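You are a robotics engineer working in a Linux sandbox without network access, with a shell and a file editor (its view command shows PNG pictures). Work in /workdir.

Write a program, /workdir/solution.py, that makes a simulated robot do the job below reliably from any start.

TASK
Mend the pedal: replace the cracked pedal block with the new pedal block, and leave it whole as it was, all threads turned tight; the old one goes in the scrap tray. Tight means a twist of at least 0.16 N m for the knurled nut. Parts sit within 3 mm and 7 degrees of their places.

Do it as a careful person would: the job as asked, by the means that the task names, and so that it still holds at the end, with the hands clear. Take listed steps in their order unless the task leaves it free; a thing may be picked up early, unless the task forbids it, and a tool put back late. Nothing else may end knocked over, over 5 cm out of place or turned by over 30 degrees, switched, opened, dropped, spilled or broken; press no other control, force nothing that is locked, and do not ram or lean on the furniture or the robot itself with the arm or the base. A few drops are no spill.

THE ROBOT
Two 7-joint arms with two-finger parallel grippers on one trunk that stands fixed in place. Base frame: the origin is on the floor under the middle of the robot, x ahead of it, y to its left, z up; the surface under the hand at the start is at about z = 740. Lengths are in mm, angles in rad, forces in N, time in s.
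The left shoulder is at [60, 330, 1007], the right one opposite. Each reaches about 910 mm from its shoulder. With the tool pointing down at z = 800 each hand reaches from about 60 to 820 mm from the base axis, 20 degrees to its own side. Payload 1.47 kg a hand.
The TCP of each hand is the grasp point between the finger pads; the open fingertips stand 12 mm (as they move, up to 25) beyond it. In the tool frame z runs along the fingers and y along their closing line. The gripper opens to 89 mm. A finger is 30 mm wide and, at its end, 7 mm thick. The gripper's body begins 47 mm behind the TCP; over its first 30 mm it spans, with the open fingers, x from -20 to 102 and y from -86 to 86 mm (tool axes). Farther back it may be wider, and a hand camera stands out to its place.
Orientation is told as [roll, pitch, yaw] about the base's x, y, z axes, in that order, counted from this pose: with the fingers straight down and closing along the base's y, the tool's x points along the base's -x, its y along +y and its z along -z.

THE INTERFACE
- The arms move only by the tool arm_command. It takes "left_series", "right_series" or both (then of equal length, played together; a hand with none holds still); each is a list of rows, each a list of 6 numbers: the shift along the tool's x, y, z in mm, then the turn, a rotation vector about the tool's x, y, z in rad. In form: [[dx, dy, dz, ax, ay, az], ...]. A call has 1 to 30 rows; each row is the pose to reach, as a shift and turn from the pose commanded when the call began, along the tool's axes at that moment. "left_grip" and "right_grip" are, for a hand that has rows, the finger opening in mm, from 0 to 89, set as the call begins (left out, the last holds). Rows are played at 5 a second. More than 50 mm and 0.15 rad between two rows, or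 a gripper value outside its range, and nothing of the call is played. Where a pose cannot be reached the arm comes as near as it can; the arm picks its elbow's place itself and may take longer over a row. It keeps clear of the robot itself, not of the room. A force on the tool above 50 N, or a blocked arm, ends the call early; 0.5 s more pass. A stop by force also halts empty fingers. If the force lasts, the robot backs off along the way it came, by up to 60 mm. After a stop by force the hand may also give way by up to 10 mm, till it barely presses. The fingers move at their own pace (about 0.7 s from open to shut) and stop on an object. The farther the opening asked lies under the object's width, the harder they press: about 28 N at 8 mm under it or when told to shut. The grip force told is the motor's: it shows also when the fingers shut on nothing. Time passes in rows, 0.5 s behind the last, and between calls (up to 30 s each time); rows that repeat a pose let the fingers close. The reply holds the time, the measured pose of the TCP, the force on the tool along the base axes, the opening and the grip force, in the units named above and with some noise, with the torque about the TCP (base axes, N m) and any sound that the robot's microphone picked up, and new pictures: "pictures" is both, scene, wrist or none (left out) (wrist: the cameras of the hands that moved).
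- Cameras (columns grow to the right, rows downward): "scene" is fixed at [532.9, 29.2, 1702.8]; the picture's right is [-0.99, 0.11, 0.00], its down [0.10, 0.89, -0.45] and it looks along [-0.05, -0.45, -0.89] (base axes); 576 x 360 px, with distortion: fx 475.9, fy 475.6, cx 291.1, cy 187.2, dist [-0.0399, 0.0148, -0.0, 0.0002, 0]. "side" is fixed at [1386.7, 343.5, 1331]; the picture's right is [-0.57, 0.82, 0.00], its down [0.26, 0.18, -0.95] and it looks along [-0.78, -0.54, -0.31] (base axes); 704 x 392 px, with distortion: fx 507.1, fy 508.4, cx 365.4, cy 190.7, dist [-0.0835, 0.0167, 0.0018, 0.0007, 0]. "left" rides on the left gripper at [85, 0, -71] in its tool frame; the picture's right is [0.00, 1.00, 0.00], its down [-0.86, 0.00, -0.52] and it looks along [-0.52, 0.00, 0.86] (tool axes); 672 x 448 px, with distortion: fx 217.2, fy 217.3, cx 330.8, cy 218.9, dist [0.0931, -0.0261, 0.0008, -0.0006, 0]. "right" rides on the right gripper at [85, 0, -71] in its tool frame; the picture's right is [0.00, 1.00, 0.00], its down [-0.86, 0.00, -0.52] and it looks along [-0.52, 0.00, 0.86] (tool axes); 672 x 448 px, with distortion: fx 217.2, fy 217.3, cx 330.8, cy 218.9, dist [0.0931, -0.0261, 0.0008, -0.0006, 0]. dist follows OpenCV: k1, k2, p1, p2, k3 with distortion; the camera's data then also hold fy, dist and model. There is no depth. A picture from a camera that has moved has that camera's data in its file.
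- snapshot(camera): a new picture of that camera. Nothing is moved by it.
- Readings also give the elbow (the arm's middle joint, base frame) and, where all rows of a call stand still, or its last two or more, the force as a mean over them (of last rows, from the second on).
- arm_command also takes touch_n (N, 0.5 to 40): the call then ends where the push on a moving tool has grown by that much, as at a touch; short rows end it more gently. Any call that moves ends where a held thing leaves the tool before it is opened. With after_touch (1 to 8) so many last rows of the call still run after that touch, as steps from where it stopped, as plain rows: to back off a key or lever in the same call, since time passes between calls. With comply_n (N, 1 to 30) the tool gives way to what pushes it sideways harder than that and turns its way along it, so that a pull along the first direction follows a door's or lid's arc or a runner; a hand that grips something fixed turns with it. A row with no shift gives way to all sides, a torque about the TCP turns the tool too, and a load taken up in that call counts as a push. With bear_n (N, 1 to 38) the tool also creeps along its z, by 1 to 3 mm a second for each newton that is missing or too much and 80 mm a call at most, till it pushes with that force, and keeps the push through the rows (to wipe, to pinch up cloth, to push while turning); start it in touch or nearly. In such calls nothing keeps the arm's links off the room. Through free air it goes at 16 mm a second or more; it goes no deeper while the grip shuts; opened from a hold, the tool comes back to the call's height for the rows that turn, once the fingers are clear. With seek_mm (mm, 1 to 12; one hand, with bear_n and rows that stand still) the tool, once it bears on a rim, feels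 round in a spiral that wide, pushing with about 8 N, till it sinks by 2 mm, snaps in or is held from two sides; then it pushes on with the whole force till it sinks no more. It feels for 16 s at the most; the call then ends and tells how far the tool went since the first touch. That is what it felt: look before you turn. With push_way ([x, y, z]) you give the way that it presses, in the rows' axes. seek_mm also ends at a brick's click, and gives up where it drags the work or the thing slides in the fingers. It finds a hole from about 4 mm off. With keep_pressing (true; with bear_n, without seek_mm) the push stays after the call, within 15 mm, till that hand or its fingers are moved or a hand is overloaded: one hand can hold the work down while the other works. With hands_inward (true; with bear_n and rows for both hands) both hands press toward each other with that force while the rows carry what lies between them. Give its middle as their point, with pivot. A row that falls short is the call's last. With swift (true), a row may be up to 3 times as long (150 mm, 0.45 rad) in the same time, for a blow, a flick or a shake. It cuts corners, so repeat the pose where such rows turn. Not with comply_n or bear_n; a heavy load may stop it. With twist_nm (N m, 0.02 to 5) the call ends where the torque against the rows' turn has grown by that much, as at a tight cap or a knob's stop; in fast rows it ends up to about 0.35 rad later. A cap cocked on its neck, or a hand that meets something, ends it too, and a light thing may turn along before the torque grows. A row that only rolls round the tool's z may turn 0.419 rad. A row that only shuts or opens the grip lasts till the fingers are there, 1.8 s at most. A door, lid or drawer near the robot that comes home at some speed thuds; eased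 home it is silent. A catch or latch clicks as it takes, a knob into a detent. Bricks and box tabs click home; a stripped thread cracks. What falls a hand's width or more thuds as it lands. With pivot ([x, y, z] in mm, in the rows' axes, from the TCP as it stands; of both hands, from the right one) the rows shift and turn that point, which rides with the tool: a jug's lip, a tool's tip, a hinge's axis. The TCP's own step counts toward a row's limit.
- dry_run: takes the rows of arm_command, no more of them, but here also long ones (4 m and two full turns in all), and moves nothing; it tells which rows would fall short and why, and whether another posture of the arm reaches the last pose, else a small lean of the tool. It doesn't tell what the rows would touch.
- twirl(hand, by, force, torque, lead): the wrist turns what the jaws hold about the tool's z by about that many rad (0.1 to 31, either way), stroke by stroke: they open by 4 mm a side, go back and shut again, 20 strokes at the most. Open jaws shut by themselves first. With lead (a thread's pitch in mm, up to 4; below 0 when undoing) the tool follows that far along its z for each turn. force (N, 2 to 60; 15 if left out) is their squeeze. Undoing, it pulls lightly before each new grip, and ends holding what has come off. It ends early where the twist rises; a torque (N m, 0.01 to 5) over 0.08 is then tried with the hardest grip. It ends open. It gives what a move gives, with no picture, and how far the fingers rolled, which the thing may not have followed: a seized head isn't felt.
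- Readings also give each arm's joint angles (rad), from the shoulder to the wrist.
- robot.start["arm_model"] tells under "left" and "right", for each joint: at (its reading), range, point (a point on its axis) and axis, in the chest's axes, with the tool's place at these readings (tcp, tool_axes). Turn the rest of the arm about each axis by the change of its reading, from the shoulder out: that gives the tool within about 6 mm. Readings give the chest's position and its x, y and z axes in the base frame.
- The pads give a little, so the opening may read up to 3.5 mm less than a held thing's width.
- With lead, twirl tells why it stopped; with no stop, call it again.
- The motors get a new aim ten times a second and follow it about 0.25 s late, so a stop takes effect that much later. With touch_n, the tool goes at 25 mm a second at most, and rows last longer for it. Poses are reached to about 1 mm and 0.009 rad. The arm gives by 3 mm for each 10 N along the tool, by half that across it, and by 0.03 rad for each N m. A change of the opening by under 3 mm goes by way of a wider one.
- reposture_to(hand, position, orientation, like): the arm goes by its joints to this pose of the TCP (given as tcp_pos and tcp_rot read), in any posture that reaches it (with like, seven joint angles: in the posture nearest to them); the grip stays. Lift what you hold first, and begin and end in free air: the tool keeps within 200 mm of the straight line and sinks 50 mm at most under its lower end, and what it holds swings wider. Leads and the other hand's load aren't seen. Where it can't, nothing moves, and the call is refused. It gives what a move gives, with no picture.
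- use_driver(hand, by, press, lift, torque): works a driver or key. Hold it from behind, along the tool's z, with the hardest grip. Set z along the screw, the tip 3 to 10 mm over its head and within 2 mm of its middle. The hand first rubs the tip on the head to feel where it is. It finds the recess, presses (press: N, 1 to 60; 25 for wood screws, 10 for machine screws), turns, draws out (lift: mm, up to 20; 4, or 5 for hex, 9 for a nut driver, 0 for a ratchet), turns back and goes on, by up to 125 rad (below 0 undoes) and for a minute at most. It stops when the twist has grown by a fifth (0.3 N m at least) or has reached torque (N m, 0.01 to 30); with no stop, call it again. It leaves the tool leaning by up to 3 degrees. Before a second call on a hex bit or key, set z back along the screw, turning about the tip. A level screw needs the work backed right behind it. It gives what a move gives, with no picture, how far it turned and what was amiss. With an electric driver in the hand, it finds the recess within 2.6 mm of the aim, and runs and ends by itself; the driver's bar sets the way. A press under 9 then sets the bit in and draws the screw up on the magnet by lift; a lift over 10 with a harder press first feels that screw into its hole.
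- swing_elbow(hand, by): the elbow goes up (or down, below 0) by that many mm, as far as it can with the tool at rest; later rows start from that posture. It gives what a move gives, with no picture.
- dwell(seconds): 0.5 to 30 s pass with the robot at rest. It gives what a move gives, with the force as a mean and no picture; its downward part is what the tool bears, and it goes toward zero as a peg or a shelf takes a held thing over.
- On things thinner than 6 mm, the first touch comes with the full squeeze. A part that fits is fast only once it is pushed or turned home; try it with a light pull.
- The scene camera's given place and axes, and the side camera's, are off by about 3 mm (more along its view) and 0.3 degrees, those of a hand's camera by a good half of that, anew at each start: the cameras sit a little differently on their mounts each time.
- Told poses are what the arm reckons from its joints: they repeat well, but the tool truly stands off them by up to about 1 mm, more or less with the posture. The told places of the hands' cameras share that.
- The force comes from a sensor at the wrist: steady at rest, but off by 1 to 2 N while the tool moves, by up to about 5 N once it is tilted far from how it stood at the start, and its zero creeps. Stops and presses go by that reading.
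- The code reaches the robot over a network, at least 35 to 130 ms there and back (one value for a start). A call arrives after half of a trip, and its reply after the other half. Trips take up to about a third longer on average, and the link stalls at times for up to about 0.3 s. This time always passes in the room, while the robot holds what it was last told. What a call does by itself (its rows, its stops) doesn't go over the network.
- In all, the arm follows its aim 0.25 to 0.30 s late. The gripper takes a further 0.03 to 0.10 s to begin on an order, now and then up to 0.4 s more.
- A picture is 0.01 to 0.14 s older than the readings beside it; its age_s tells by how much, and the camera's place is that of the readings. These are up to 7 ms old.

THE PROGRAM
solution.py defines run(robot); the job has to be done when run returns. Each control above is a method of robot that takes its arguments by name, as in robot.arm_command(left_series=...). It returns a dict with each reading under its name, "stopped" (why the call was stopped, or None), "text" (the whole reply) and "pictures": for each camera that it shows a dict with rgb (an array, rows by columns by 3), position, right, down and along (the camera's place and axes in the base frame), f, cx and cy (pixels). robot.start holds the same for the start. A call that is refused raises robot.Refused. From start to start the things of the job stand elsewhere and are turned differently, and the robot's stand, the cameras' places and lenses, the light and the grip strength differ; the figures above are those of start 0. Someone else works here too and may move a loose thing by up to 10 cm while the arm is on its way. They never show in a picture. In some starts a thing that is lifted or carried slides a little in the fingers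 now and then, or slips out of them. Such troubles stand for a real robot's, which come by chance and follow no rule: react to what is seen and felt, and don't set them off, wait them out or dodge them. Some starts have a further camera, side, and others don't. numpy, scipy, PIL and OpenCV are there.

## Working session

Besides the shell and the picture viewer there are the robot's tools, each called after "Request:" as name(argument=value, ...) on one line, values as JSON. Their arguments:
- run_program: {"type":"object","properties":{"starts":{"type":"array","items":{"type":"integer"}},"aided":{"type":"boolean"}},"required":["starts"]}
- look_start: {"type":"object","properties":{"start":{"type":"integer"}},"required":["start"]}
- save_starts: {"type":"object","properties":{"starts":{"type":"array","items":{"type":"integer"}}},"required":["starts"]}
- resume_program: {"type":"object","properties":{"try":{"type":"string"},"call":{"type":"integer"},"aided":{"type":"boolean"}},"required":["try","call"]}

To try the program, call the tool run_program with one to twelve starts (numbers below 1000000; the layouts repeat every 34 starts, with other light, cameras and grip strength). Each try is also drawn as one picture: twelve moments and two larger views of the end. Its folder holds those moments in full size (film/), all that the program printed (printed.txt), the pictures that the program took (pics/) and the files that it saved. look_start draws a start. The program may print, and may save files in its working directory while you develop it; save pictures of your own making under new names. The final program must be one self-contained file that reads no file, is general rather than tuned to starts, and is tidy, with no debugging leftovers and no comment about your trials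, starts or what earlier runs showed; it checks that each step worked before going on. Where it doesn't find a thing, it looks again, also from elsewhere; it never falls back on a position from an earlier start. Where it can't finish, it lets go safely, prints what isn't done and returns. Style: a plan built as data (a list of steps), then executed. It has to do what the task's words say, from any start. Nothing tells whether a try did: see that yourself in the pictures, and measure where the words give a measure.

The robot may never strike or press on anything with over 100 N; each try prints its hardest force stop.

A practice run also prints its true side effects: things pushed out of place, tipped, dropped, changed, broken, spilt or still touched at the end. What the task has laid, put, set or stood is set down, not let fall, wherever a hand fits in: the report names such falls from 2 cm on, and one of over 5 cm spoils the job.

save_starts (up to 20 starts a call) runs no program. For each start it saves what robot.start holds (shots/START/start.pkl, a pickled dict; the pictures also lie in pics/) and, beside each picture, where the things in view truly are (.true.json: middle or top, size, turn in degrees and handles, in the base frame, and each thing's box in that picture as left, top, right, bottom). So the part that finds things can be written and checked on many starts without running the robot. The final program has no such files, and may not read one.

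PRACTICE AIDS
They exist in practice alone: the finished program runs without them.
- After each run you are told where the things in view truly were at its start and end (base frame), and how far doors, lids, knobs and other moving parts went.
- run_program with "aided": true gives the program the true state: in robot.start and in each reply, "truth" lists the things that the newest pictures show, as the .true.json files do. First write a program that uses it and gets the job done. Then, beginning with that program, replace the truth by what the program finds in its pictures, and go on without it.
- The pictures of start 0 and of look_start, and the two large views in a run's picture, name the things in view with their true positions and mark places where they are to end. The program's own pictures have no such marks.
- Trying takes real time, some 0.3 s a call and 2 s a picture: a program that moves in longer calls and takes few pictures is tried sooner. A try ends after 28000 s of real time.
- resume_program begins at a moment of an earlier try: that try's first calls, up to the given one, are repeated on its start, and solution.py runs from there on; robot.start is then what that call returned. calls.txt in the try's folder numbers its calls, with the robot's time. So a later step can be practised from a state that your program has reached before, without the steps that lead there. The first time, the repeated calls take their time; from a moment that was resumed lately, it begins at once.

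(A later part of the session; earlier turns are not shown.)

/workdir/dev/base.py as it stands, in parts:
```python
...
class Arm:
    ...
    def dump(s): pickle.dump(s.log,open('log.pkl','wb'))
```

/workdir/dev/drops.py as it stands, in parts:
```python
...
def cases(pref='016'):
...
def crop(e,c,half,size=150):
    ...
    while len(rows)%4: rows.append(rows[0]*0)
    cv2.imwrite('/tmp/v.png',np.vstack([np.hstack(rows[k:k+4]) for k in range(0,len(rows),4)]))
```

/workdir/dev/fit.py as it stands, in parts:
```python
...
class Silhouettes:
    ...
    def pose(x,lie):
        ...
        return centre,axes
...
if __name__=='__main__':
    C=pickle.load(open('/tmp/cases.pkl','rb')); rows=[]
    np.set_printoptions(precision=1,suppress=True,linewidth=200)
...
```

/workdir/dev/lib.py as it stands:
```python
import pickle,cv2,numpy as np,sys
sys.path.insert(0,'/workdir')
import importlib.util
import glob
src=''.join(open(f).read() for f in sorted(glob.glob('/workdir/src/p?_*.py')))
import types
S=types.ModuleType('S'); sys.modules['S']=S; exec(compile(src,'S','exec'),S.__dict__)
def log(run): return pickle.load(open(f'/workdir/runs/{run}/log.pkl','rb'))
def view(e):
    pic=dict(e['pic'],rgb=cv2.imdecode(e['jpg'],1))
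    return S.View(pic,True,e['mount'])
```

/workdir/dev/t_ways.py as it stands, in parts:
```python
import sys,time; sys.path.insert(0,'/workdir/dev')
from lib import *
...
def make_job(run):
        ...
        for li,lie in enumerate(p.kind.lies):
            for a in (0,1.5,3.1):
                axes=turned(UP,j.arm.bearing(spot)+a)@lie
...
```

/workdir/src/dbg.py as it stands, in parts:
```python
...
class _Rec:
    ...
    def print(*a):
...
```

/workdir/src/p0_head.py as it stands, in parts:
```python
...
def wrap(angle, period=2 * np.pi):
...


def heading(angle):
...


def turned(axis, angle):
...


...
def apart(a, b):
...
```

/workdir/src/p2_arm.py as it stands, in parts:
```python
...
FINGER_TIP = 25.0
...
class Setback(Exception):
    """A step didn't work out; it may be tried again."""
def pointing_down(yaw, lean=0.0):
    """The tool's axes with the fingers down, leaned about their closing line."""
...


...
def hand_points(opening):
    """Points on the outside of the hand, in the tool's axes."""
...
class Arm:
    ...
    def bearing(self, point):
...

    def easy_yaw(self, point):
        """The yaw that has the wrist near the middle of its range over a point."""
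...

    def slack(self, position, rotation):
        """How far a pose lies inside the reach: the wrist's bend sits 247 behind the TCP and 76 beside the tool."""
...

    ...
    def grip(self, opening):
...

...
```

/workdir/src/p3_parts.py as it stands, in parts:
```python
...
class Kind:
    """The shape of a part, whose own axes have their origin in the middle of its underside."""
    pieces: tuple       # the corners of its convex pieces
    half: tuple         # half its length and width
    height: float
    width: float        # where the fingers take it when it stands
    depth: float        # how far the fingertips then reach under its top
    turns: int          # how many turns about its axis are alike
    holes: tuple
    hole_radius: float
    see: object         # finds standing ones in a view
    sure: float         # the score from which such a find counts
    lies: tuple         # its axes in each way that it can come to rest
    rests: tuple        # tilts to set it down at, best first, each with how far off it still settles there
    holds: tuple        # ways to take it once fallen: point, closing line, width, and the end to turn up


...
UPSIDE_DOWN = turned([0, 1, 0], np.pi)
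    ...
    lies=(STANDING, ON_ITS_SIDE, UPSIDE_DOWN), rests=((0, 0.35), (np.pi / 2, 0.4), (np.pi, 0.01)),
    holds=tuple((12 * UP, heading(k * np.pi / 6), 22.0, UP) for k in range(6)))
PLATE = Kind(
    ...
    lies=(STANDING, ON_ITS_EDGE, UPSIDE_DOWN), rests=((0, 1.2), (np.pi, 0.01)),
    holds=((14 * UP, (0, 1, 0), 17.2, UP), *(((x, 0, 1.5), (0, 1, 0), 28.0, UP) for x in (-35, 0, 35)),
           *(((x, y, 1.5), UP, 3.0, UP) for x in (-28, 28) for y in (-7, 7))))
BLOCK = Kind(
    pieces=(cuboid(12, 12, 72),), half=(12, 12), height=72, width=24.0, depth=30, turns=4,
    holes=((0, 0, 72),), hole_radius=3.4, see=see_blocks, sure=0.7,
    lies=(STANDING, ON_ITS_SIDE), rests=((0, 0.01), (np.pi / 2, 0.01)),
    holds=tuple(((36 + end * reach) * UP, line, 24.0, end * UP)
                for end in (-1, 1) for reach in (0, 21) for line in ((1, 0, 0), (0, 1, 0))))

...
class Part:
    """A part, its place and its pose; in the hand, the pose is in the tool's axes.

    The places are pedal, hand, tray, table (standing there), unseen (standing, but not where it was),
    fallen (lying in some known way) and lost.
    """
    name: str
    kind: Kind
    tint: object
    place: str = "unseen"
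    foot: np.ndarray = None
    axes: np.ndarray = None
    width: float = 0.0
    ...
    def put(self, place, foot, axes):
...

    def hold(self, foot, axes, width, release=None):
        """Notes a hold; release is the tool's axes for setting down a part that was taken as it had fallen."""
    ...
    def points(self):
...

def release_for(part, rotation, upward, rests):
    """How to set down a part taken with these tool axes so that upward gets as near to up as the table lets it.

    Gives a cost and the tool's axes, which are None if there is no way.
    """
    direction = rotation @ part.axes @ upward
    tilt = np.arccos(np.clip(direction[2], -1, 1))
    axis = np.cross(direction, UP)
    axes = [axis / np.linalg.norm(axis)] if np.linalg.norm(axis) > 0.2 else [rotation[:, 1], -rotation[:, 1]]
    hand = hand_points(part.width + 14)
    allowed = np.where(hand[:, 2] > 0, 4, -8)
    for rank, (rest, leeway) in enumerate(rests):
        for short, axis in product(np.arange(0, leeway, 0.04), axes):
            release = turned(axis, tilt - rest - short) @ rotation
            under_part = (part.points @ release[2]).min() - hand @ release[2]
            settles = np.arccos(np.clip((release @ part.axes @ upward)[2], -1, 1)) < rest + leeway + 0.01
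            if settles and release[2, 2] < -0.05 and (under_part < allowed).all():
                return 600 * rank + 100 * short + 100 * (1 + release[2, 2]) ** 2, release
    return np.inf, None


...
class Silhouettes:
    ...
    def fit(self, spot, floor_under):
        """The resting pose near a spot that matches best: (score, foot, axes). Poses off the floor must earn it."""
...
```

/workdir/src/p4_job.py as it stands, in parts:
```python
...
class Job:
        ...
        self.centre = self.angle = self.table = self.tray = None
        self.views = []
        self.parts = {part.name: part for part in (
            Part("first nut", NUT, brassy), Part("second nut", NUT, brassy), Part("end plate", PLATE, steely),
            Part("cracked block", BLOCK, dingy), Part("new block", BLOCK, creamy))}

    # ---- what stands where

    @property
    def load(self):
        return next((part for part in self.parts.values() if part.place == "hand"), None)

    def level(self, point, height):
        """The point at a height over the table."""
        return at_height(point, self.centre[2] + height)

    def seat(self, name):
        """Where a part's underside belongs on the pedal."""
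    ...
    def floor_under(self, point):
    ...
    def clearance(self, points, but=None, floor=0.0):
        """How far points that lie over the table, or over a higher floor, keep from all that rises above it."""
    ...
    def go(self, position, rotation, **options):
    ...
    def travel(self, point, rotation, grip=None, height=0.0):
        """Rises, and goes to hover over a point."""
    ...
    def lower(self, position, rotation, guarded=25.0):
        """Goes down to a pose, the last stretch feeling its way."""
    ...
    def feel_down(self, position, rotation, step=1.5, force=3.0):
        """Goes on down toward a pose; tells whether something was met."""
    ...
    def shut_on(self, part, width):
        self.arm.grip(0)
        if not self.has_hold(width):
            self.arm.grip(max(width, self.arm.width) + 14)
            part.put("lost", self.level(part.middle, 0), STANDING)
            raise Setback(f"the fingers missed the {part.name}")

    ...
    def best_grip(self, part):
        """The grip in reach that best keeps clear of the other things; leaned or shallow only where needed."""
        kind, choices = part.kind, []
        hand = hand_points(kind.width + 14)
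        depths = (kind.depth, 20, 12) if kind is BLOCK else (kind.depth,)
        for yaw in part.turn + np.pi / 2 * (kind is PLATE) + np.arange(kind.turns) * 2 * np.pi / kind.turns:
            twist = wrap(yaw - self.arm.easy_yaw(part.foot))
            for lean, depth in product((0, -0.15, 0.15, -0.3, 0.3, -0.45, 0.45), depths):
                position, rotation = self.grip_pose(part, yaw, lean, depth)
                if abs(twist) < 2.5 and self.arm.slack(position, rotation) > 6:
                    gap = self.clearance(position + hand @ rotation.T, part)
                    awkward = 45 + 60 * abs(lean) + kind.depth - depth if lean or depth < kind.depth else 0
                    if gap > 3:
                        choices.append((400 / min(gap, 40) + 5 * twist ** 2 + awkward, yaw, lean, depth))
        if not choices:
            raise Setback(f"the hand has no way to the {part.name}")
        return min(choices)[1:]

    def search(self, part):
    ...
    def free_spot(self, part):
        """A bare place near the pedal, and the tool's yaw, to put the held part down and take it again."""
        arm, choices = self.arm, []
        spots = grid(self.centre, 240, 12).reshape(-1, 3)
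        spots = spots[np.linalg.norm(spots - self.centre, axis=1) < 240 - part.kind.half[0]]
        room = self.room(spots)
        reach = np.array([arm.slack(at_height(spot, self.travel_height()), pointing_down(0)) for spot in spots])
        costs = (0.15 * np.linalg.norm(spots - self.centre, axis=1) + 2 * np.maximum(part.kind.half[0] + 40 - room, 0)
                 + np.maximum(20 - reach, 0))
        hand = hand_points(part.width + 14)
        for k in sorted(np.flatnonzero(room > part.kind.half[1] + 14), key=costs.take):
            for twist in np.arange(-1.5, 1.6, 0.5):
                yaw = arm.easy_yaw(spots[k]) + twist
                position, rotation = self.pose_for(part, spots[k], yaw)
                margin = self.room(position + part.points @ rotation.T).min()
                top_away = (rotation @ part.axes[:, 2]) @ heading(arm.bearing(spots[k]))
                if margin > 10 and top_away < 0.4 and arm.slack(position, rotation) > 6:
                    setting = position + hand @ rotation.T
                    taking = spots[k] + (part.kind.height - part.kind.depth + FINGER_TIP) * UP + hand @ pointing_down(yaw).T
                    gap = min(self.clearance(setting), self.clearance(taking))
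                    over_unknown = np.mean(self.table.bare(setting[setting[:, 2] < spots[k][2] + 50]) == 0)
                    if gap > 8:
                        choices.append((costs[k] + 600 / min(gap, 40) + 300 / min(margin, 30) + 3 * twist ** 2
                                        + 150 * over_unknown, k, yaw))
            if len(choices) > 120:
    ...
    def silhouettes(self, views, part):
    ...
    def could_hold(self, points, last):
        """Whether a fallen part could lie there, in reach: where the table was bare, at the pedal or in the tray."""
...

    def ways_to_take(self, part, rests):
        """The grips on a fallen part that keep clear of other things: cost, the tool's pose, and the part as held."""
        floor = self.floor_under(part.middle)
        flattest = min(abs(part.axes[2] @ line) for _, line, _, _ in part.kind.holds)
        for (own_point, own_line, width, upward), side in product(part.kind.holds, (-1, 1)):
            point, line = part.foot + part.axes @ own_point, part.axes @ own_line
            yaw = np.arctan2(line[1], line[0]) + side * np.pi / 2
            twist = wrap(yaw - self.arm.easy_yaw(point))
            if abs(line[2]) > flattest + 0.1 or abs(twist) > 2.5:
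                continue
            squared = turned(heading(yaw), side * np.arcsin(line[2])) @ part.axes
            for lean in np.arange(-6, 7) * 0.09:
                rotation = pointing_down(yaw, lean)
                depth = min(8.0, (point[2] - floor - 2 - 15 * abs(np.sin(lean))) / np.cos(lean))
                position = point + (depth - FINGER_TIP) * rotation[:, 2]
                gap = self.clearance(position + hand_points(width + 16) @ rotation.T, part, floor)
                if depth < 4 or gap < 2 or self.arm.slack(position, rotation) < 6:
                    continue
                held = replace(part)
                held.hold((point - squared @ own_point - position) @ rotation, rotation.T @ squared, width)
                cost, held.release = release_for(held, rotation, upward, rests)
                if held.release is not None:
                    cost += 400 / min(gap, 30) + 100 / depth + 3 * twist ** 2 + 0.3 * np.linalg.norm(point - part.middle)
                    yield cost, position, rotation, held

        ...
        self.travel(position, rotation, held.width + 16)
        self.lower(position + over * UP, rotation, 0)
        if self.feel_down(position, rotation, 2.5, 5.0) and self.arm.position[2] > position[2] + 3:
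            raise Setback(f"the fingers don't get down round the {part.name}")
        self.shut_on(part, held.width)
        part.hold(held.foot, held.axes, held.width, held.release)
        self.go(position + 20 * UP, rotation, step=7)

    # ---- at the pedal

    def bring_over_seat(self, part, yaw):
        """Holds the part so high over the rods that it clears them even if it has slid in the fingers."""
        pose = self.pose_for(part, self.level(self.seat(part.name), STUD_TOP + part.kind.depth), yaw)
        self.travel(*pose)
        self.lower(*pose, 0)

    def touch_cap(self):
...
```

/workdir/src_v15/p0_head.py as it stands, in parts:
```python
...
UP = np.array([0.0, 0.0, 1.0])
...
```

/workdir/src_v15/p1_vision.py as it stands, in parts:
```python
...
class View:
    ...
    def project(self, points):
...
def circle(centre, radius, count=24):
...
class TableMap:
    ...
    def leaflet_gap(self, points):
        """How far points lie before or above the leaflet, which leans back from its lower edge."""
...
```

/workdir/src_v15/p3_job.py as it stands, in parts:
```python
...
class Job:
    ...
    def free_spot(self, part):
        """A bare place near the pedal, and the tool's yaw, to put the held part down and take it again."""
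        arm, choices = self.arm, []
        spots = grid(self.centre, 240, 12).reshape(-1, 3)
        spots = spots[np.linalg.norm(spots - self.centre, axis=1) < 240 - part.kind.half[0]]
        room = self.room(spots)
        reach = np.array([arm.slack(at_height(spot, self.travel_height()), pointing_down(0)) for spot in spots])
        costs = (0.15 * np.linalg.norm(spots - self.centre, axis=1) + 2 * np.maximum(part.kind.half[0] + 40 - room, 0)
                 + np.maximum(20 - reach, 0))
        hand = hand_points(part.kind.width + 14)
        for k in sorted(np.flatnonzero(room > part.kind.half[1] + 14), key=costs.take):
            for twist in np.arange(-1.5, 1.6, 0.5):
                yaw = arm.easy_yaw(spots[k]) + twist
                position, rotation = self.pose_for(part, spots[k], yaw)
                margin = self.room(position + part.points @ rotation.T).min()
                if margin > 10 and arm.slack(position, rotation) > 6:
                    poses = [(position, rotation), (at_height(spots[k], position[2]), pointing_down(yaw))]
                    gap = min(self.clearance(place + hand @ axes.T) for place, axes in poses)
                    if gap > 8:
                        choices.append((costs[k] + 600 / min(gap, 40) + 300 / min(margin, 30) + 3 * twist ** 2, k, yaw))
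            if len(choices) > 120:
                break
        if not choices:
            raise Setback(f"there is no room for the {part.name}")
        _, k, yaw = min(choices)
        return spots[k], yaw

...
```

```bash
cd /workdir && cat > dev/edit.py <<'E'
def sub(path, pairs):
    path='/workdir/src/'+path
    s=open(path).read()
    for a,b in pairs:
        assert s.count(a)==1,(s.count(a),a)
        s=s.replace(a,b)
    open(path,'w').write(s)
def between(path,a,b):
    s=open('/workdir/src/'+path).read()
    i=s.index(a); return s[i:s.index(b,i)]
E
python - <<'E'
import sys; sys.path.insert(0,'dev')
from edit import *
sub('p3_parts.py',[
("holds=tuple((12 * UP, heading(k * np.pi / 6), 22.0, UP) for k in range(6)))","holds=tuple((z * UP, heading(k * np.pi / 6), 22.0, UP) for z in (9, 12) for k in range(6)))"),
(between('p3_parts.py',"    allowed = np.where","    return np.inf, None"),
'''    fingers = hand[:, 2] > 0
    for rank, (rest, leeway) in enumerate(rests):
        for short, axis in product(np.arange(0, leeway, 0.04), axes):
            release = turned(axis, tilt - rest - short) @ rotation
            heights = hand @ release[2] - (part.points @ release[2]).min()
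            drop, margin = -heights[fingers].min(), heights[~fingers].min()
            if drop < 4 and margin > 8 and release[2, 2] < -0.05 and abs(release[2, 1]) < 0.55:
                return 600 * rank + 100 * short + 100 * (1 + release[2, 2]) ** 2 + 300 / min(margin, 30), release
''')])
sub('p4_job.py',[
('''        for k in sorted(np.flatnonzero(room > part.kind.half[1] + 14), key=costs.take):
            for twist in np.arange(-1.5, 1.6, 0.5):
''','''        will_stand = (part.setting_axes @ part.axes)[2, 2] ** 2 > 0.1 and not (part.setting_axes @ part.axes)[2, 2] < 0
        for k in sorted(np.flatnonzero(room > part.kind.half[1] + 14), key=costs.take):
            for twist in np.arange(-1.5, 1.6, 0.5) if will_stand else (-1.5, 1.5):
'''),
('''                top_away = (rotation @ part.axes[:, 2]) @ heading(arm.bearing(spots[k]))
                if margin > 10 and top_away < 0.4 and arm''','''                if margin > 10 and arm'''),
("cost += 400 / min(gap, 30) + 100 / depth + 3 * twist ** 2 + 0.3 * np.linalg.norm(point - part.middle)",
 "cost += 400 / min(gap, 30) + 100 / depth + 3 * twist ** 2 + 20 * abs(lean)\n                    cost += 0.3 * np.linalg.norm(point - part.middle)"),
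('''to put the held part down and take it again."""''','''to put the held part down and take it again.

        A part that will still lie goes crosswise to the arm, where the hand can lean either way to stand it up.
        """'''),
])
sub('p4_job.py',[("(part.setting_axes @ part.axes)[2, 2] ** 2 > 0.1 and not (part.setting_axes @ part.axes)[2, 2] < 0",
 "abs((part.setting_axes @ part.axes)[2, 2]) > 0.99 if part.kind is BLOCK else (part.setting_axes @ part.axes)[2, 2] > 0.3")])
sub('p4_job.py',[("abs((part.setting_axes @ part.axes)[2, 2]) > 0.99 if part.kind is BLOCK else (part.setting_axes @ part.axes)[2, 2] > 0.3",
 "(part.setting_axes @ part.axes)[2, 2] > 0.3")])
# a block is alike at both ends: the fit's pose is turned over instead of naming an end in each hold
sub('p3_parts.py',[
("    holds: tuple        # ways to take it once fallen: point, closing line, width, and the end to turn up","    holds: tuple        # ways to take it once fallen: point, closing line and width"),
("22.0, UP) for z","22.0) for z"),
('''    holds=((14 * UP, (0, 1, 0), 17.2, UP), *(((x, 0, 1.5), (0, 1, 0), 28.0, UP) for x in (-35, 0, 35)),
           *(((x, y, 1.5), UP, 3.0, UP) for x in (-28, 28) for y in (-7, 7))))''',
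'''    holds=((14 * UP, (0, 1, 0), 17.2), *(((x, 0, 1.5), (0, 1, 0), 28.0) for x in (-35, 0, 35)),
           *(((x, y, 1.5), UP, 3.0) for x in (-28, 28) for y in (-7, 7))))'''),
('''    holds=tuple(((36 + end * reach) * UP, line, 24.0, end * UP)
                for end in (-1, 1) for reach in (0, 21) for line in ((1, 0, 0), (0, 1, 0))))''',
'''    holds=tuple((z * UP, line, 24.0) for z in (36, 57) for line in ((1, 0, 0), (0, 1, 0))))'''),
('''def release_for(part, rotation, upward, rests):
    """How to set down a part taken with these tool axes so that upward gets as near to up as the table lets it.
''','''def release_for(part, rotation, rests):
    """How to set down a part taken with these tool axes at the best of these tilts that the table lets the hand reach.
'''),
("rotation @ part.axes @ upward","rotation @ part.axes[:, 2]"),
('''    @property
    def top(self):''','''    def alike_poses(self):
        """The part as it is and, for a block, which is the same at both ends, turned over."""
        return [self] + [replace(self, foot=self.top, axes=self.axes @ UPSIDE_DOWN)] * (self.kind is BLOCK)

    @property
    def top(self):'''),
])
sub('p4_job.py',[
("for _, line, _, _ in part.kind.holds)","for _, line, _ in part.kind.holds)"),
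("for (own_point, own_line, width, upward), side in product(part.kind.holds, (-1, 1)):\n            point, line = part.foot + part.axes @ own_point, part.axes @ own_line",
 "for pose, (own_point, own_line, width), side in product(part.alike_poses(), part.kind.holds, (-1, 1)):\n            point, line = pose.foot + pose.axes @ own_point, pose.axes @ own_line"),
("side * np.arcsin(line[2])) @ part.axes","side * np.arcsin(line[2])) @ pose.axes"),
("release_for(held, rotation, upward, rests)","release_for(held, rotation, rests)"),
])
E
sed -i 's/for a in (0,1.5,3.1)/for a in ((0,1.5,-1.5,3.1) if li else (0,))/' dev/t_ways.py; python dev/t_ways.py
cat > dev/t_fallen.py <<'E'
import sys,time; sys.path.insert(0,'/workdir/dev')
from t_ways import *
C=pickle.load(open('/tmp/cases.pkl','rb')); jobs={}
np.set_printoptions(precision=0)
for c in C:
    if sys.argv[1] not in c['name'] or len(c['far'])<3: continue
    j=jobs.get(c['run']) or jobs.setdefault(c['run'],make_job(c['run']))
    for k,(place,foot,axes) in c['far'][0]['parts'].items():
        if foot is not None: j.parts[k].put(place,foot,axes)
    p=j.parts[c['name']]; last=j.level(c['drop'],0); t=time.time()
    far=j.silhouettes([view(e) for e in c['far']],p)
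    spots=far.spots(j.level(last,14),lambda q:j.could_hold(q,last))
    F=sorted((far.fit(s,j.floor_under) for s in spots),key=lambda f:-f[0])
    mid=lambda f:f[1]+f[2][:,2]*p.kind.height/2
    out=f"{c['run'][-3:]} t{c['tilt']} z{c['centre'][2]:.0f} ok={int(j.could_hold(c['centre'][None],last)[0])} far "+' '.join(f"{f[0]:.2f}{'*' if apart(mid(f),c['centre'])<20 else ''}" for f in F[:4])+f" {time.time()-t:.0f}s"
    good=[f for f in F if apart(mid(f),c['centre'])<20]
    if c['near']:
        f=j.silhouettes([view(e) for e in c['near']],p).fit(mid(good[0]) if good else c['centre'],j.floor_under)
        out+=f" | near {f[0]:.2f} {mid(f)-c['centre']} t{np.degrees(np.arccos(f[2][2,2].clip(-1,1))):.0f}"
        p.put('fallen',f[1],f[2]); W=sorted(j.ways_to_take(p,p.kind.rests),key=lambda w:w[0])
        out+=f" way {W[0][0]:.0f}" if W else ' NO WAY'
    print(out,flush=True)
E
(python dev/t_fallen.py nut > /tmp/f_nut.txt 2>&1 &) ; python dev/t_fallen.py plate; python dev/t_fallen.py new; python dev/t_fallen.py cracked; cat /tmp/f_nut.txt
```

```text
first nut lie0 a=0 n=104 cost=38 twist=0.52 lean=0.00 w=22.0 mid=[ 0.  0. 20.] -> lean=0.00 cant=0.00 tilt=0.00 0.3s | twist 0.5 drop 0.0 0.5s
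first nut lie1 a=0 n=8 cost=653 twist=0.00 lean=0.27 w=22.0 mid=[-0.   -0.   19.61] -> lean=0.27 cant=0.00 tilt=1.57 0.0s | twist -1.5 drop 0.0 0.5s
first nut lie1 a=1.5 n=36 cost=122 twist=1.50 lean=-0.36 w=22.0 mid=[-2.81 -0.   21.87] -> lean=1.05 cant=0.00 tilt=0.16 0.1s | twist 0.5 drop 4.1 0.8s
first nut lie1 a=-1.5 n=36 cost=133 twist=-1.50 lean=-0.27 w=22.0 mid=[-2.89  0.   20.41] -> lean=1.06 cant=-0.00 tilt=0.24 0.1s | twist 0.5 drop 4.3 0.8s
first nut lie1 a=3.1 n=9 cost=652 twist=-0.04 lean=0.27 w=22.0 mid=[ 2.89  0.   20.41] -> lean=0.27 cant=0.00 tilt=1.57 0.0s | twist -1.5 drop 0.0 0.5s
first nut lie2 a=0 n=44 cost=734 twist=1.05 lean=-0.18 w=22.0 mid=[ 0.    0.   20.61] -> lean=1.07 cant=0.00 tilt=1.89 0.3s | twist -1.5 drop 3.8 0.8s
first nut lie2 a=1.5 n=44 cost=734 twist=0.98 lean=-0.18 w=22.0 mid=[-0.   -0.   20.61] -> lean=1.07 cant=-0.00 tilt=1.89 0.3s | twist -1.5 drop 3.8 1.1s
first nut lie2 a=-1.5 n=48 cost=734 twist=0.59 lean=-0.18 w=22.0 mid=[-0.   -0.   20.61] -> lean=1.07 cant=-0.00 tilt=1.89 0.4s | twist -1.5 drop 3.8 1.1s
first nut lie2 a=3.1 n=44 cost=734 twist=1.01 lean=-0.18 w=22.0 mid=[-0.   -0.   20.61] -> lean=1.07 cant=-0.00 tilt=1.89 0.3s | twist -1.5 drop 3.8 0.8s
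end plate lie0 a=0 n=10 cost=38 twist=0.00 lean=0.00 w=17.2 mid=[ 0.   0.  23.5] -> lean=0.00 cant=0.00 tilt=0.00 0.1s | twist 0.0 drop 0.0 0.4s
end plate lie1 a=0 n=20 cost=151 twist=0.00 lean=0.00 w=3.0 mid=[28.  6. 24.] -> lean=0.00 cant=0.57 tilt=1.00 0.1s | twist 0.0 drop 0.0 0.4s
end plate lie1 a=1.5 n=44 cost=158 twist=1.50 lean=0.00 w=3.0 mid=[-28.   6.  24.] -> lean=-0.00 cant=0.57 tilt=1.00 0.2s | twist 0.0 drop 0.0 0.4s
end plate lie1 a=-1.5 n=52 cost=159 twist=-1.50 lean=0.00 w=3.0 mid=[28.  6. 24.] -> lean=0.00 cant=0.57 tilt=1.00 0.2s | twist 0.0 drop 0.0 0.4s
end plate lie1 a=3.1 n=20 cost=151 twist=-0.04 lean=0.00 w=3.0 mid=[28. -6. 24.] -> lean=-0.00 cant=-0.57 tilt=1.00 0.1s | twist -1.0 drop 0.0 1.0s
end plate lie2 a=0 n=29 cost=638 twist=0.00 lean=0.00 w=28.0 mid=[ 0. -0. 23.] -> lean=0.00 cant=0.00 tilt=3.14 0.1s | twist -1.5 drop 0.0 0.6s
end plate lie2 a=1.5 n=66 cost=270 twist=1.50 lean=-0.54 w=28.0 mid=[-26.93   0.    43.72] -> lean=1.48 cant=-0.00 tilt=1.12 0.3s | twist -1.5 drop 0.0 0.6s
end plate lie2 a=-1.5 n=74 cost=271 twist=1.64 lean=-0.54 w=28.0 mid=[-26.93  -0.    43.72] -> lean=1.48 cant=0.00 tilt=1.12 0.2s | twist -1.5 drop 0.0 0.5s
end plate lie2 a=3.1 n=29 cost=638 twist=-0.04 lean=0.00 w=28.0 mid=[-0. -0. 23.] -> lean=-0.00 cant=-0.00 tilt=3.14 0.1s | twist -1.5 drop 0.0 0.4s
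new block lie0 a=0 n=64 cost=43 twist=1.57 lean=0.00 w=24.0 mid=[ 0.  0. 17.] -> lean=0.00 cant=0.00 tilt=0.00 0.2s | twist 0.5 drop 0.0 0.6s
new block lie1 a=0 n=17 cost=647 twist=0.00 lean=0.09 w=24.0 mid=[20.92  0.   18.89] -> lean=0.09 cant=0.00 tilt=1.57 0.1s | twist -1.5 drop 0.0 0.5s
new block lie1 a=1.5 n=72 cost=105 twist=1.50 lean=-0.36 w=24.0 mid=[-19.65  -0.    27.36] -> lean=1.21 cant=0.00 tilt=0.00 0.1s | twist 0.5 drop 0.0 0.7s
new block lie1 a=-1.5 n=72 cost=106 twist=1.64 lean=-0.36 w=24.0 mid=[-19.65  -0.    27.36] -> lean=1.21 cant=0.00 tilt=0.00 0.1s | twist 0.5 drop 0.0 0.7s
new block lie1 a=3.1 n=16 cost=647 twist=-0.04 lean=0.09 w=24.0 mid=[20.92  0.   18.89] -> lean=0.09 cant=0.00 tilt=1.57 0.1s | twist -1.5 drop 0.0 0.5s
118 t0 z748 ok=1 far 1.51* 1.51* 1.08 1.02 7s | near 1.82 [0. 1. 0.] t0 way 42
119 t180 z748 ok=1 far 1.19* 1.11 1.00 0.88 6s | near 1.63 [-0.  0. -0.] t176 NO WAY
120 t0 z748 ok=1 far 1.45* 1.24* 0.91 0.90 6s | near 1.43 [-0.  0. -0.] t0 NO WAY
122 t0 z748 ok=1 far 1.27* 1.20* 0.85 0.82 8s | near 1.68 [-0.  0. -0.] t0 NO WAY
122 t121 z749 ok=1 far 1.21* 0.87 0.74* 0.74* 7s | near 1.37 [ 0. -1.  2.] t120 way 189
124 t0 z748 ok=1 far 1.33* 1.19* 0.97 0.97 8s | near 1.79 [-0.  1.  0.] t0 way 65
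124 t0 z748 ok=1 far 1.72* 1.69* 0.82 0.50 7s | near 1.83 [-1.  1.  0.] t0 way 59
124 t0 z748 ok=1 far 1.66* 1.55* 0.95 0.95 7s | near 1.79 [-1.  1.  1.] t2 way 53
127 t0 z748 ok=1 far 1.43* 1.32* 0.96 0.80 7s | near 1.82 [1. 1. 1.] t0 way 43
128 t121 z749 ok=1 far 1.12 0.97* 0.97 0.88 7s | near 1.20 [0. 1. 2.] t121 way 173
131 t0 z748 ok=1 far 1.43* 1.39* 0.94 0.85 6s | near 1.41 [ 7.  9. -1.] t0 way 40
117 t117 z766 ok=1 far 0.82 0.79 0.41 0.38 3s | near 0.99 [0. 1. 1.] t115 NO WAY
118 t87 z754 ok=1 far 1.18 1.18 0.86 0.71 4s | near 1.31 [ 0. -0. -1.] t90 way 101
119 t90 z752 ok=1 far 1.61* 1.61* 0.55 0.46 3s | near 1.59 [-0.  1. -0.] t90 way 179
124 t89 z757 ok=1 far 0.91* 0.61 0.57 0.43 3s | near 1.08 [-2.  1. -0.] t90 NO WAY
126 t90 z752 ok=1 far 1.46* 1.46* 0.87 0.86 3s | near 1.60 [ 0. -0.  0.] t90 way 102
127 t90 z761 ok=1 far 0.85 0.74 0.68 0.64 3s | near 1.31 [ 1.  2. -0.] t90 way 122
129 t91 z762 ok=1 far 1.10 1.07 1.01* 0.98* 3s | near 0.90 [ 1.  3. -1.] t86 way 89
130 t90 z752 ok=1 far 0.83 0.67 0.60 0.51 3s | near 1.46 [-1.  0.  3.] t90 way 105
131 t61 z767 ok=1 far 0.81* 0.77 0.72 0.42 3s | near 1.36 [0. 2. 3.] t59 way 50
117 t90 z752 ok=1 far 0.78 0.71 0.50 0.47 3s | near 0.52 [ 6. -8. 27.] t29 way 77
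118 t90 z756 ok=1 far 0.64 0.56 0.45 0.45 3s | near 0.81 [0. 0. 1.] t90 NO WAY
119 t90 z752 ok=1 far 0.96 0.88 0.49 0.47 3s | near 0.44 [  9. -21.  -0.] t90 NO WAY
120 t90 z752 ok=1 far 0.91 0.83 0.48 0.43 3s | near 0.27 [ 2. -4.  0.] t90 NO WAY
122 t90 z752 ok=1 far 0.55 0.54 0.49* 0.48 2s | near 0.46 [10. -8.  0.] t90 NO WAY
124 t60 z775 ok=1 far 0.67 0.67 0.64 0.60 3s | near 0.60 [  6.  10. -18.] t90 NO WAY
127 t90 z756 ok=1 far 0.98* 0.70 0.54 0.47 3s | near 1.01 [2. 1. 1.] t90 way 131
128 t65 z770 ok=1 far 0.55* 0.50 0.40 0.39 2s | near 0.69 [-0. -0. -1.] t68 NO WAY
131 t64 z771 ok=1 far 0.68 0.65 0.58 0.49* 3s | near 0.58 [ 10.   7. -14.] t90 way 126
117 t0 z749 ok=1 far 1.85* 0.48 0.43 0.42 7s | near 2.00 [0. 0. 0.] t0 way 43
117 t0 z749 ok=1 far 1.78* 0.48 0.48 0.43 7s | near 1.78 [-0.  1.  0.] t0 NO WAY
117 t90 z751 ok=1 far 1.35* 0.41 0.41 0.41 6s | near 1.62 [ 1. -1.  1.] t90 way 130
117 t90 z751 ok=1 far 1.17* 0.57 0.57 0.41 7s | near 1.25 [-1. -2.  1.] t90 NO WAY
118 t0 z749 ok=1 far 2.08* 0.55 0.51 0.42 8s | near 2.00 [ 0. -1.  1.] t0 way 38
118 t0 z749 ok=1 far 1.95* 0.52 0.43 0.41 7s | near 1.75 [ 0. -0.  1.] t0 NO WAY
118 t90 z751 ok=1 far 1.65* 0.82 0.52 0.44 8s | near 1.59 [ 0. -1.  1.] t90 way 637
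119 t0 z749 ok=1 far 1.63* 0.54 0.44 0.37 7s | near 2.06 [ 1.  0. -0.] t0 NO WAY
122 t180 z749 ok=1 far 1.58* 0.52 0.50 0.45 6s | near 1.73 [-1. -0.  2.] t180 way 727
122 t0 z749 ok=1 far 1.86* 0.47 0.43 0.42 9s | near 1.74 [-0.  0.  0.] t0 way 42
122 t0 z749 ok=1 far 2.00* 0.55 0.48 0.43 7s | near 1.36 [-1. -1.  0.] t0 way 65
122 t0 z749 ok=1 far 2.06* 0.94 0.53 0.52 7s | near 1.70 [ 0. -1.  0.] t0 way 45
124 t0 z749 ok=1 far 1.94* 0.52 0.52 0.51 7s | near 1.97 [-1.  1.  1.] t0 way 130
124 t90 z751 ok=1 far 1.65* 0.55 0.54 0.48 7s | near 1.65 [-2.  2.  1.] t75 NO WAY
124 t0 z749 ok=1 far 1.98* 0.69 0.54 0.53 7s | near 2.07 [-1.  0.  1.] t0 way 49
124 t0 z749 ok=1 far 1.95* 0.64 0.59 0.55 6s | near 2.03 [-1. -0.  2.] t9 way 143
124 t180 z749 ok=1 far 1.75* 0.63 0.62 0.44 7s | near 1.99 [-0.  0.  1.] t176 way 720
126 t180 z761 ok=1 far 1.13* 0.65 0.60 0.44 6s | near 0.87 [-0.  1.  0.] t180 NO WAY
126 t90 z751 ok=1 far 1.70* 0.56 0.51 0.47 6s | near 1.67 [-1. -0.  1.] t84 way 646
```

```bash
cd /workdir && sleep 45; tail -n +20 /tmp/f_nut.txt; cat > dev/t_noway.py <<'E'
import sys,time; sys.path.insert(0,'/workdir/dev')
from t_ways import *
from drops import crop
C=pickle.load(open('/tmp/cases.pkl','rb')); jobs={}; ims=[]
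np.set_printoptions(precision=0)
try: FITS=pickle.load(open('/tmp/fits.pkl','rb'))
except: FITS={}
for c in C:
    if 'cracked' in c['name'] or not c['near']: continue
    j=jobs.get(c['run']) or jobs.setdefault(c['run'],make_job(c['run']))
    for k,(place,foot,axes) in c['far'][0]['parts'].items():
        if foot is not None: j.parts[k].put(place,foot,axes)
    p=j.parts[c['name']]; key=c['run'],c['n']
    if key not in FITS: FITS[key]=j.silhouettes([view(e) for e in c['near']],p).fit(c['centre'],j.floor_under)
    f=FITS[key]; p.put('fallen',f[1],f[2])
    if c['tilt']<5 and abs(f[1][2]-740)<4:
        p.put('table',j.level(f[1],0),turned(UP,p.turn))
        try: j.best_grip(p); continue
        except Setback: pass
    elif list(j.ways_to_take(p,p.kind.rests)): continue
    m=p.middle
    print(len(ims),c['run'][-3:],c['name'],c['tilt'],'z',c['centre'][2],'reach %.0f'%apart(m,j.arm.shoulder),'rel',(m-j.centre)@turned(UP,j.angle),'leaf %.0f'%j.table.leaflet_gap(m[None])[0],'tray',(m-j.tray[0])@turned(UP,j.tray[1]) if j.tray else None, 'slack %.0f'%j.arm.slack(m+15*UP,pointing_down(0)))
    im=crop(c['far'][1],c['centre'],90,170); cv2.putText(im,str(len(ims)),(2,14),0,0.5,(0,255,0),1); ims.append(im)
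pickle.dump(FITS,open('/tmp/fits.pkl','wb'))
while len(ims)%7: ims.append(ims[0]*0)
cv2.imwrite('/tmp/v.png',np.vstack([np.hstack(ims[k:k+7]) for k in range(0,len(ims),7)]))
E
python dev/t_noway.py
```

```text
127 t180 z749 ok=1 far 1.96* 0.54 0.46 0.42 6s | near 2.06 [0. 0. 1.] t180 way 731
127 t180 z749 ok=1 far 1.92* 0.52 0.40 0.36 6s | near 2.00 [0. 0. 2.] t177 way 723
127 t90 z751 ok=1 far 1.27* 0.92 0.55 0.54 7s | near 1.81 [1. 0. 1.] t90 way 123
128 t90 z751 ok=1 far 1.55* 0.45 0.43 0.42 7s | near 1.82 [-1. -1.  0.] t93 way 128
128 t180 z749 ok=1 far 1.96* 0.59 0.45 0.43 6s | near 1.75 [-0.  0.  1.] t174 way 753
129 t180 z749 ok=1 far 1.80* 0.51 0.48 0.40 7s | near 1.97 [-0.  0.  2.] t180 way 730
129 t180 z749 ok=1 far 2.01* 0.98 0.53 0.48 7s | near 2.02 [1. 1. 2.] t180 way 752
129 t0 z749 ok=1 far 1.85* 0.49 0.42 0.41 7s | near 2.10 [0. 0. 1.] t0 NO WAY
0 117 second nut 90 z 751.0 reach 423 rel [-24.  55.  11.] leaf 139 tray [176. -46.  11.] slack 302
1 117 new block 117 z 766.0 reach 525 rel [-52. -68.  26.] leaf 33 tray [ 152. -170.   26.] slack 199
2 118 first nut 0 z 749.0 reach 570 rel [ 7. 60.  9.] leaf 137 tray [163.  21.   9.] slack 155
3 119 end plate 180 z 748.0 reach 642 rel [ 85. -56.   9.] leaf 53 tray [ 216. -126.    9.] slack 83
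4 120 end plate 0 z 748.0 reach 478 rel [-24.  96.   7.] leaf 167 tray [164.  58.   7.] slack 247
5 124 first nut 90 z 751.0 reach 343 rel [-89. 113.  11.] leaf 165 tray [ 84. -14.  11.] slack 382
6 124 new block 89 z 757.0 reach 565 rel [ 89. -43.  12.] leaf 19 tray [ 224. -205.   12.] slack 159
7 126 first nut 180 z 761.0 reach 580 rel [24. 36. 21.] leaf 116 tray [177.  -3.  21.] slack 145
8 129 new block 91 z 762.0 reach 442 rel [51. 97. 12.] leaf 177 tray [210.  94.  12.] slack 283
```

View /tmp/v.png

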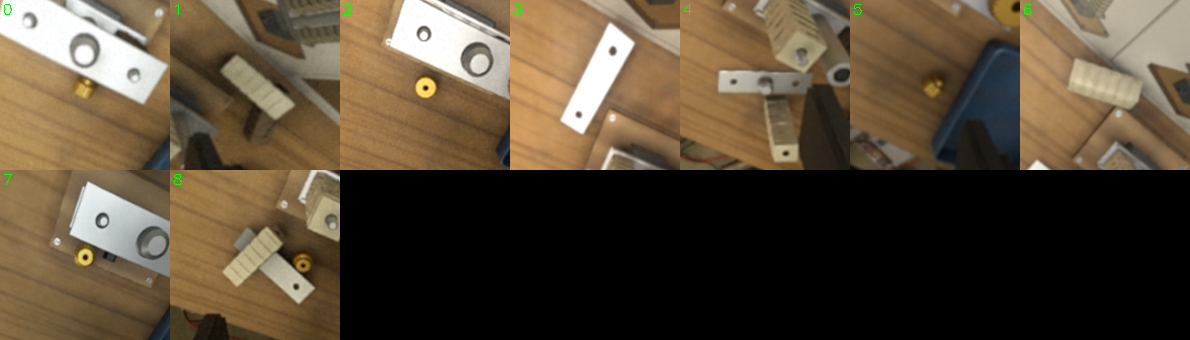

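```bash
cd /workdir && python - <<'E'
import sys; sys.path.insert(0,'dev')
from edit import *
sub('p3_parts.py',[
("holds=tuple((z * UP, heading(k * np.pi / 6), 22.0) for z in (9, 12) for k in range(6)))","holds=((9 * UP, UP, 18.0), *((z * UP, heading(k * np.pi / 6), 22.0) for z in (9, 12) for k in range(6))))"),
("holds=tuple((z * UP, line, 24.0) for z in (36, 57) for line in ((1, 0, 0), (0, 1, 0))))","holds=((36 * UP, UP, 72.0), *((z * UP, line, 24.0) for z in (15, 36, 57) for line in ((1, 0, 0), (0, 1, 0)))))"),
])
sub('p4_job.py',[
(between('p4_job.py',"    def ways_to_take(","    # ---- at the pedal"),
'''    def grips_on(self, part):
        """The grips on a fallen part that keep clear of other things: cost, pose, opening, and the part as held."""
        floor = self.floor_under(part.middle)
        flattest = min(abs(part.axes[2] @ line) for _, line, _ in part.kind.holds)
        for pose, (own_point, own_line, width), side in product(part.alike_poses(), part.kind.holds, (-1, 1)):
            point, line = pose.foot + pose.axes @ own_point, pose.axes @ own_line
            yaw = np.arctan2(line[1], line[0]) + side * np.pi / 2
            twist = wrap(yaw - self.arm.easy_yaw(point))
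            if abs(line[2]) > flattest + 0.1 or abs(twist) > 2.7:
                continue
            squared = turned(heading(yaw), side * np.arcsin(line[2])) @ pose.axes
            for lean, shift, spare in product(np.arange(-6, 7) * 0.09, (0, -9, 9), (16, 9)):
                rotation = pointing_down(yaw, lean)
                tips = point + shift * rotation[:, 0]
                depth = min(8.0, (tips[2] - floor - 2 - 15 * abs(np.sin(lean))) / np.cos(lean))
                position = tips + (depth - FINGER_TIP) * rotation[:, 2]
                if depth < 4 or self.arm.slack(position, rotation) < 6:
                    continue
                gap = self.clearance(position + hand_points(width + spare) @ rotation.T, part, floor)
                if gap > 1.5:
                    held = replace(part)
                    held.hold((point - squared @ own_point - position) @ rotation, rotation.T @ squared, width)
                    awkward = 3 * twist ** 2 + 20 * abs(lean) + 5 * abs(shift) + 0.3 * np.linalg.norm(point - part.middle)
                    cost = 400 / min(gap, 30) + 100 / depth + 500 / spare + width + awkward
                    yield cost, (position, rotation), width + spare, held

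    def best_way_to_take(self, part, rests):
        """The grip on a fallen part that lets it be set down at the best of these tilts."""
        best = np.inf, None
        for cost, pose, opening, held in sorted(self.grips_on(part), key=lambda grip: grip[0]):
            if cost < best[0]:
                more, held.release = release_for(held, pose[1], rests)
                if cost + more < best[0]:
                    best = cost + more, (pose, opening, held)
        return best

    def take_fallen(self, part, rests):
        _, way = self.best_way_to_take(part, rests)
        over = part.points[:, 2].max() - self.floor_under(part.middle) + 8
        part.place = "lost"
        if way is None:
            raise Setback(f"the hand has no way to the {part.name}")
        (position, rotation), opening, held = way
        self.travel(position, rotation, opening)
        self.lower(position + over * UP, rotation, 0)
        if self.feel_down(position, rotation, 2.5, 5.0) and self.arm.position[2] > position[2] + 3:
            raise Setback(f"the fingers don't get down round the {part.name}")
        self.shut_on(part, held.width)
        part.hold(held.foot, held.axes, held.width, held.release)
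        self.go(position + 20 * UP, rotation, step=7)

'''),
('''        if not choices:
            raise Setback(f"the hand has no way to the {part.name}")
        return min(choices)[1:]''','''        if not choices:
            part.place = "fallen"
            raise Setback(f"the {part.name} stands where the hand can't take it as usual")
        return min(choices)[1:]'''),
("self.arm.grip(max(width, self.arm.width) + 14)","self.arm.grip(min(max(width, self.arm.width) + 14, 89))"),
])
sub('p3_parts.py',[("    fallen (lying in some known way) and lost.","    fallen (in a known pose from which it can't be taken as usual) and lost.")])
E
sed -i 's/elif list(j.ways_to_take(p,p.kind.rests)): continue/t=time.time(); cost,way=j.best_way_to_take(p,p.kind.rests)\n    if way: print("   ok",c["run"][-3:],c["name"],c["tilt"],"cost %.0f open %.0f %.1fs"%(cost,way[1],time.time()-t)); continue/' dev/t_noway.py
sed -i 's/W=sorted(j.ways_to_take(p,p.kind.rests),key=lambda w:w\[0\])/W=[j.best_way_to_take(p,p.kind.rests)]/' dev/t_fallen.py
python dev/t_noway.py
cat > dev/t_masks.py <<'E'
import sys,time; sys.path.insert(0,'/workdir/dev')
from t_ways import *
C=pickle.load(open('/tmp/cases.pkl','rb')); rows=[]
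for c in C:
    if sys.argv[1] not in c['name'] or c['run'][-3:] not in sys.argv[2]: continue
    j=make_job(c['run'])
    for k,(place,foot,axes) in c['far'][0]['parts'].items():
        if foot is not None: j.parts[k].put(place,foot,axes)
    p=j.parts[c['name']]; last=j.level(c['drop'],0)
    far=j.silhouettes([view(e) for e in c['far']],p)
    spots=far.spots(j.level(last,14),lambda q:j.could_hold(q,last)); ims=[]
    for v,m in far.masks:
        im=np.float32(v.picture['rgb'][:len(m),:,::-1]); im[...,1]+=np.maximum(m,0)*90; im[m==0]*=0.4
        im=np.uint8(im.clip(0,255)).copy()
        for k,s in enumerate(spots): cv2.putText(im,str(k),tuple(np.int32(v.project(s))),0,0.7,(0,0,255),2)
        cv2.circle(im,tuple(np.int32(v.project(c['centre']))),25,(255,0,255),2)
        ims.append(cv2.resize(im,None,fx=0.65,fy=0.65,interpolation=cv2.INTER_AREA))
    rows.append(np.hstack(ims))
cv2.imwrite('/tmp/v.png',np.vstack(rows))
E
python dev/t_masks.py new 118,127,130
```

```text
   ok 117 first nut 90 cost 183 open 38 0.3s
0 117 second nut 90 z 751.0 reach 423 rel [-24.  55.  11.] leaf 139 tray [176. -46.  11.] slack 302
1 117 new block 117 z 766.0 reach 525 rel [-52. -68.  26.] leaf 33 tray [ 152. -170.   26.] slack 199
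2 118 first nut 0 z 749.0 reach 570 rel [ 7. 60.  9.] leaf 137 tray [163.  21.   9.] slack 155
   ok 118 second nut 90 cost 191 open 38 0.5s
   ok 118 new block 87 cost 156 open 40 1.2s
   ok 119 end plate 180 cost 792 open 44 0.4s
   ok 119 new block 90 cost 216 open 33 0.7s
3 120 end plate 0 z 748.0 reach 478 rel [-24.  96.   7.] leaf 167 tray [164.  58.   7.] slack 247
   ok 122 first nut 180 cost 777 open 38 1.4s
   ok 122 end plate 121 cost 223 open 19 0.8s
   ok 124 first nut 90 cost 783 open 34 0.4s
   ok 124 second nut 180 cost 777 open 38 1.1s
4 124 new block 89 z 757.0 reach 565 rel [ 89. -43.  12.] leaf 19 tray [ 224. -205.   12.] slack 159
5 126 first nut 180 z 761.0 reach 580 rel [24. 36. 21.] leaf 116 tray [177.  -3.  21.] slack 145
   ok 126 second nut 90 cost 690 open 34 0.3s
   ok 126 new block 90 cost 157 open 40 0.7s
   ok 127 first nut 180 cost 784 open 38 1.0s
   ok 127 first nut 180 cost 787 open 38 0.9s
   ok 127 second nut 90 cost 177 open 38 0.4s
   ok 127 new block 90 cost 746 open 88 0.5s
   ok 128 first nut 90 cost 177 open 38 0.4s
   ok 128 second nut 180 cost 804 open 38 0.9s
   ok 128 end plate 121 cost 207 open 19 0.6s
   ok 129 first nut 180 cost 781 open 38 1.4s
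   ok 129 first nut 180 cost 798 open 38 1.2s
   ok 129 second nut 180 cost 833 open 38 0.8s
   ok 129 new block 91 cost 315 open 40 1.0s
6 130 new block 90 z 752.0 reach 755 rel [271. -80.  13.] leaf 31 tray [ 387. -220.   13.] slack -30
   ok 131 new block 61 cost 106 open 40 1.3s
```

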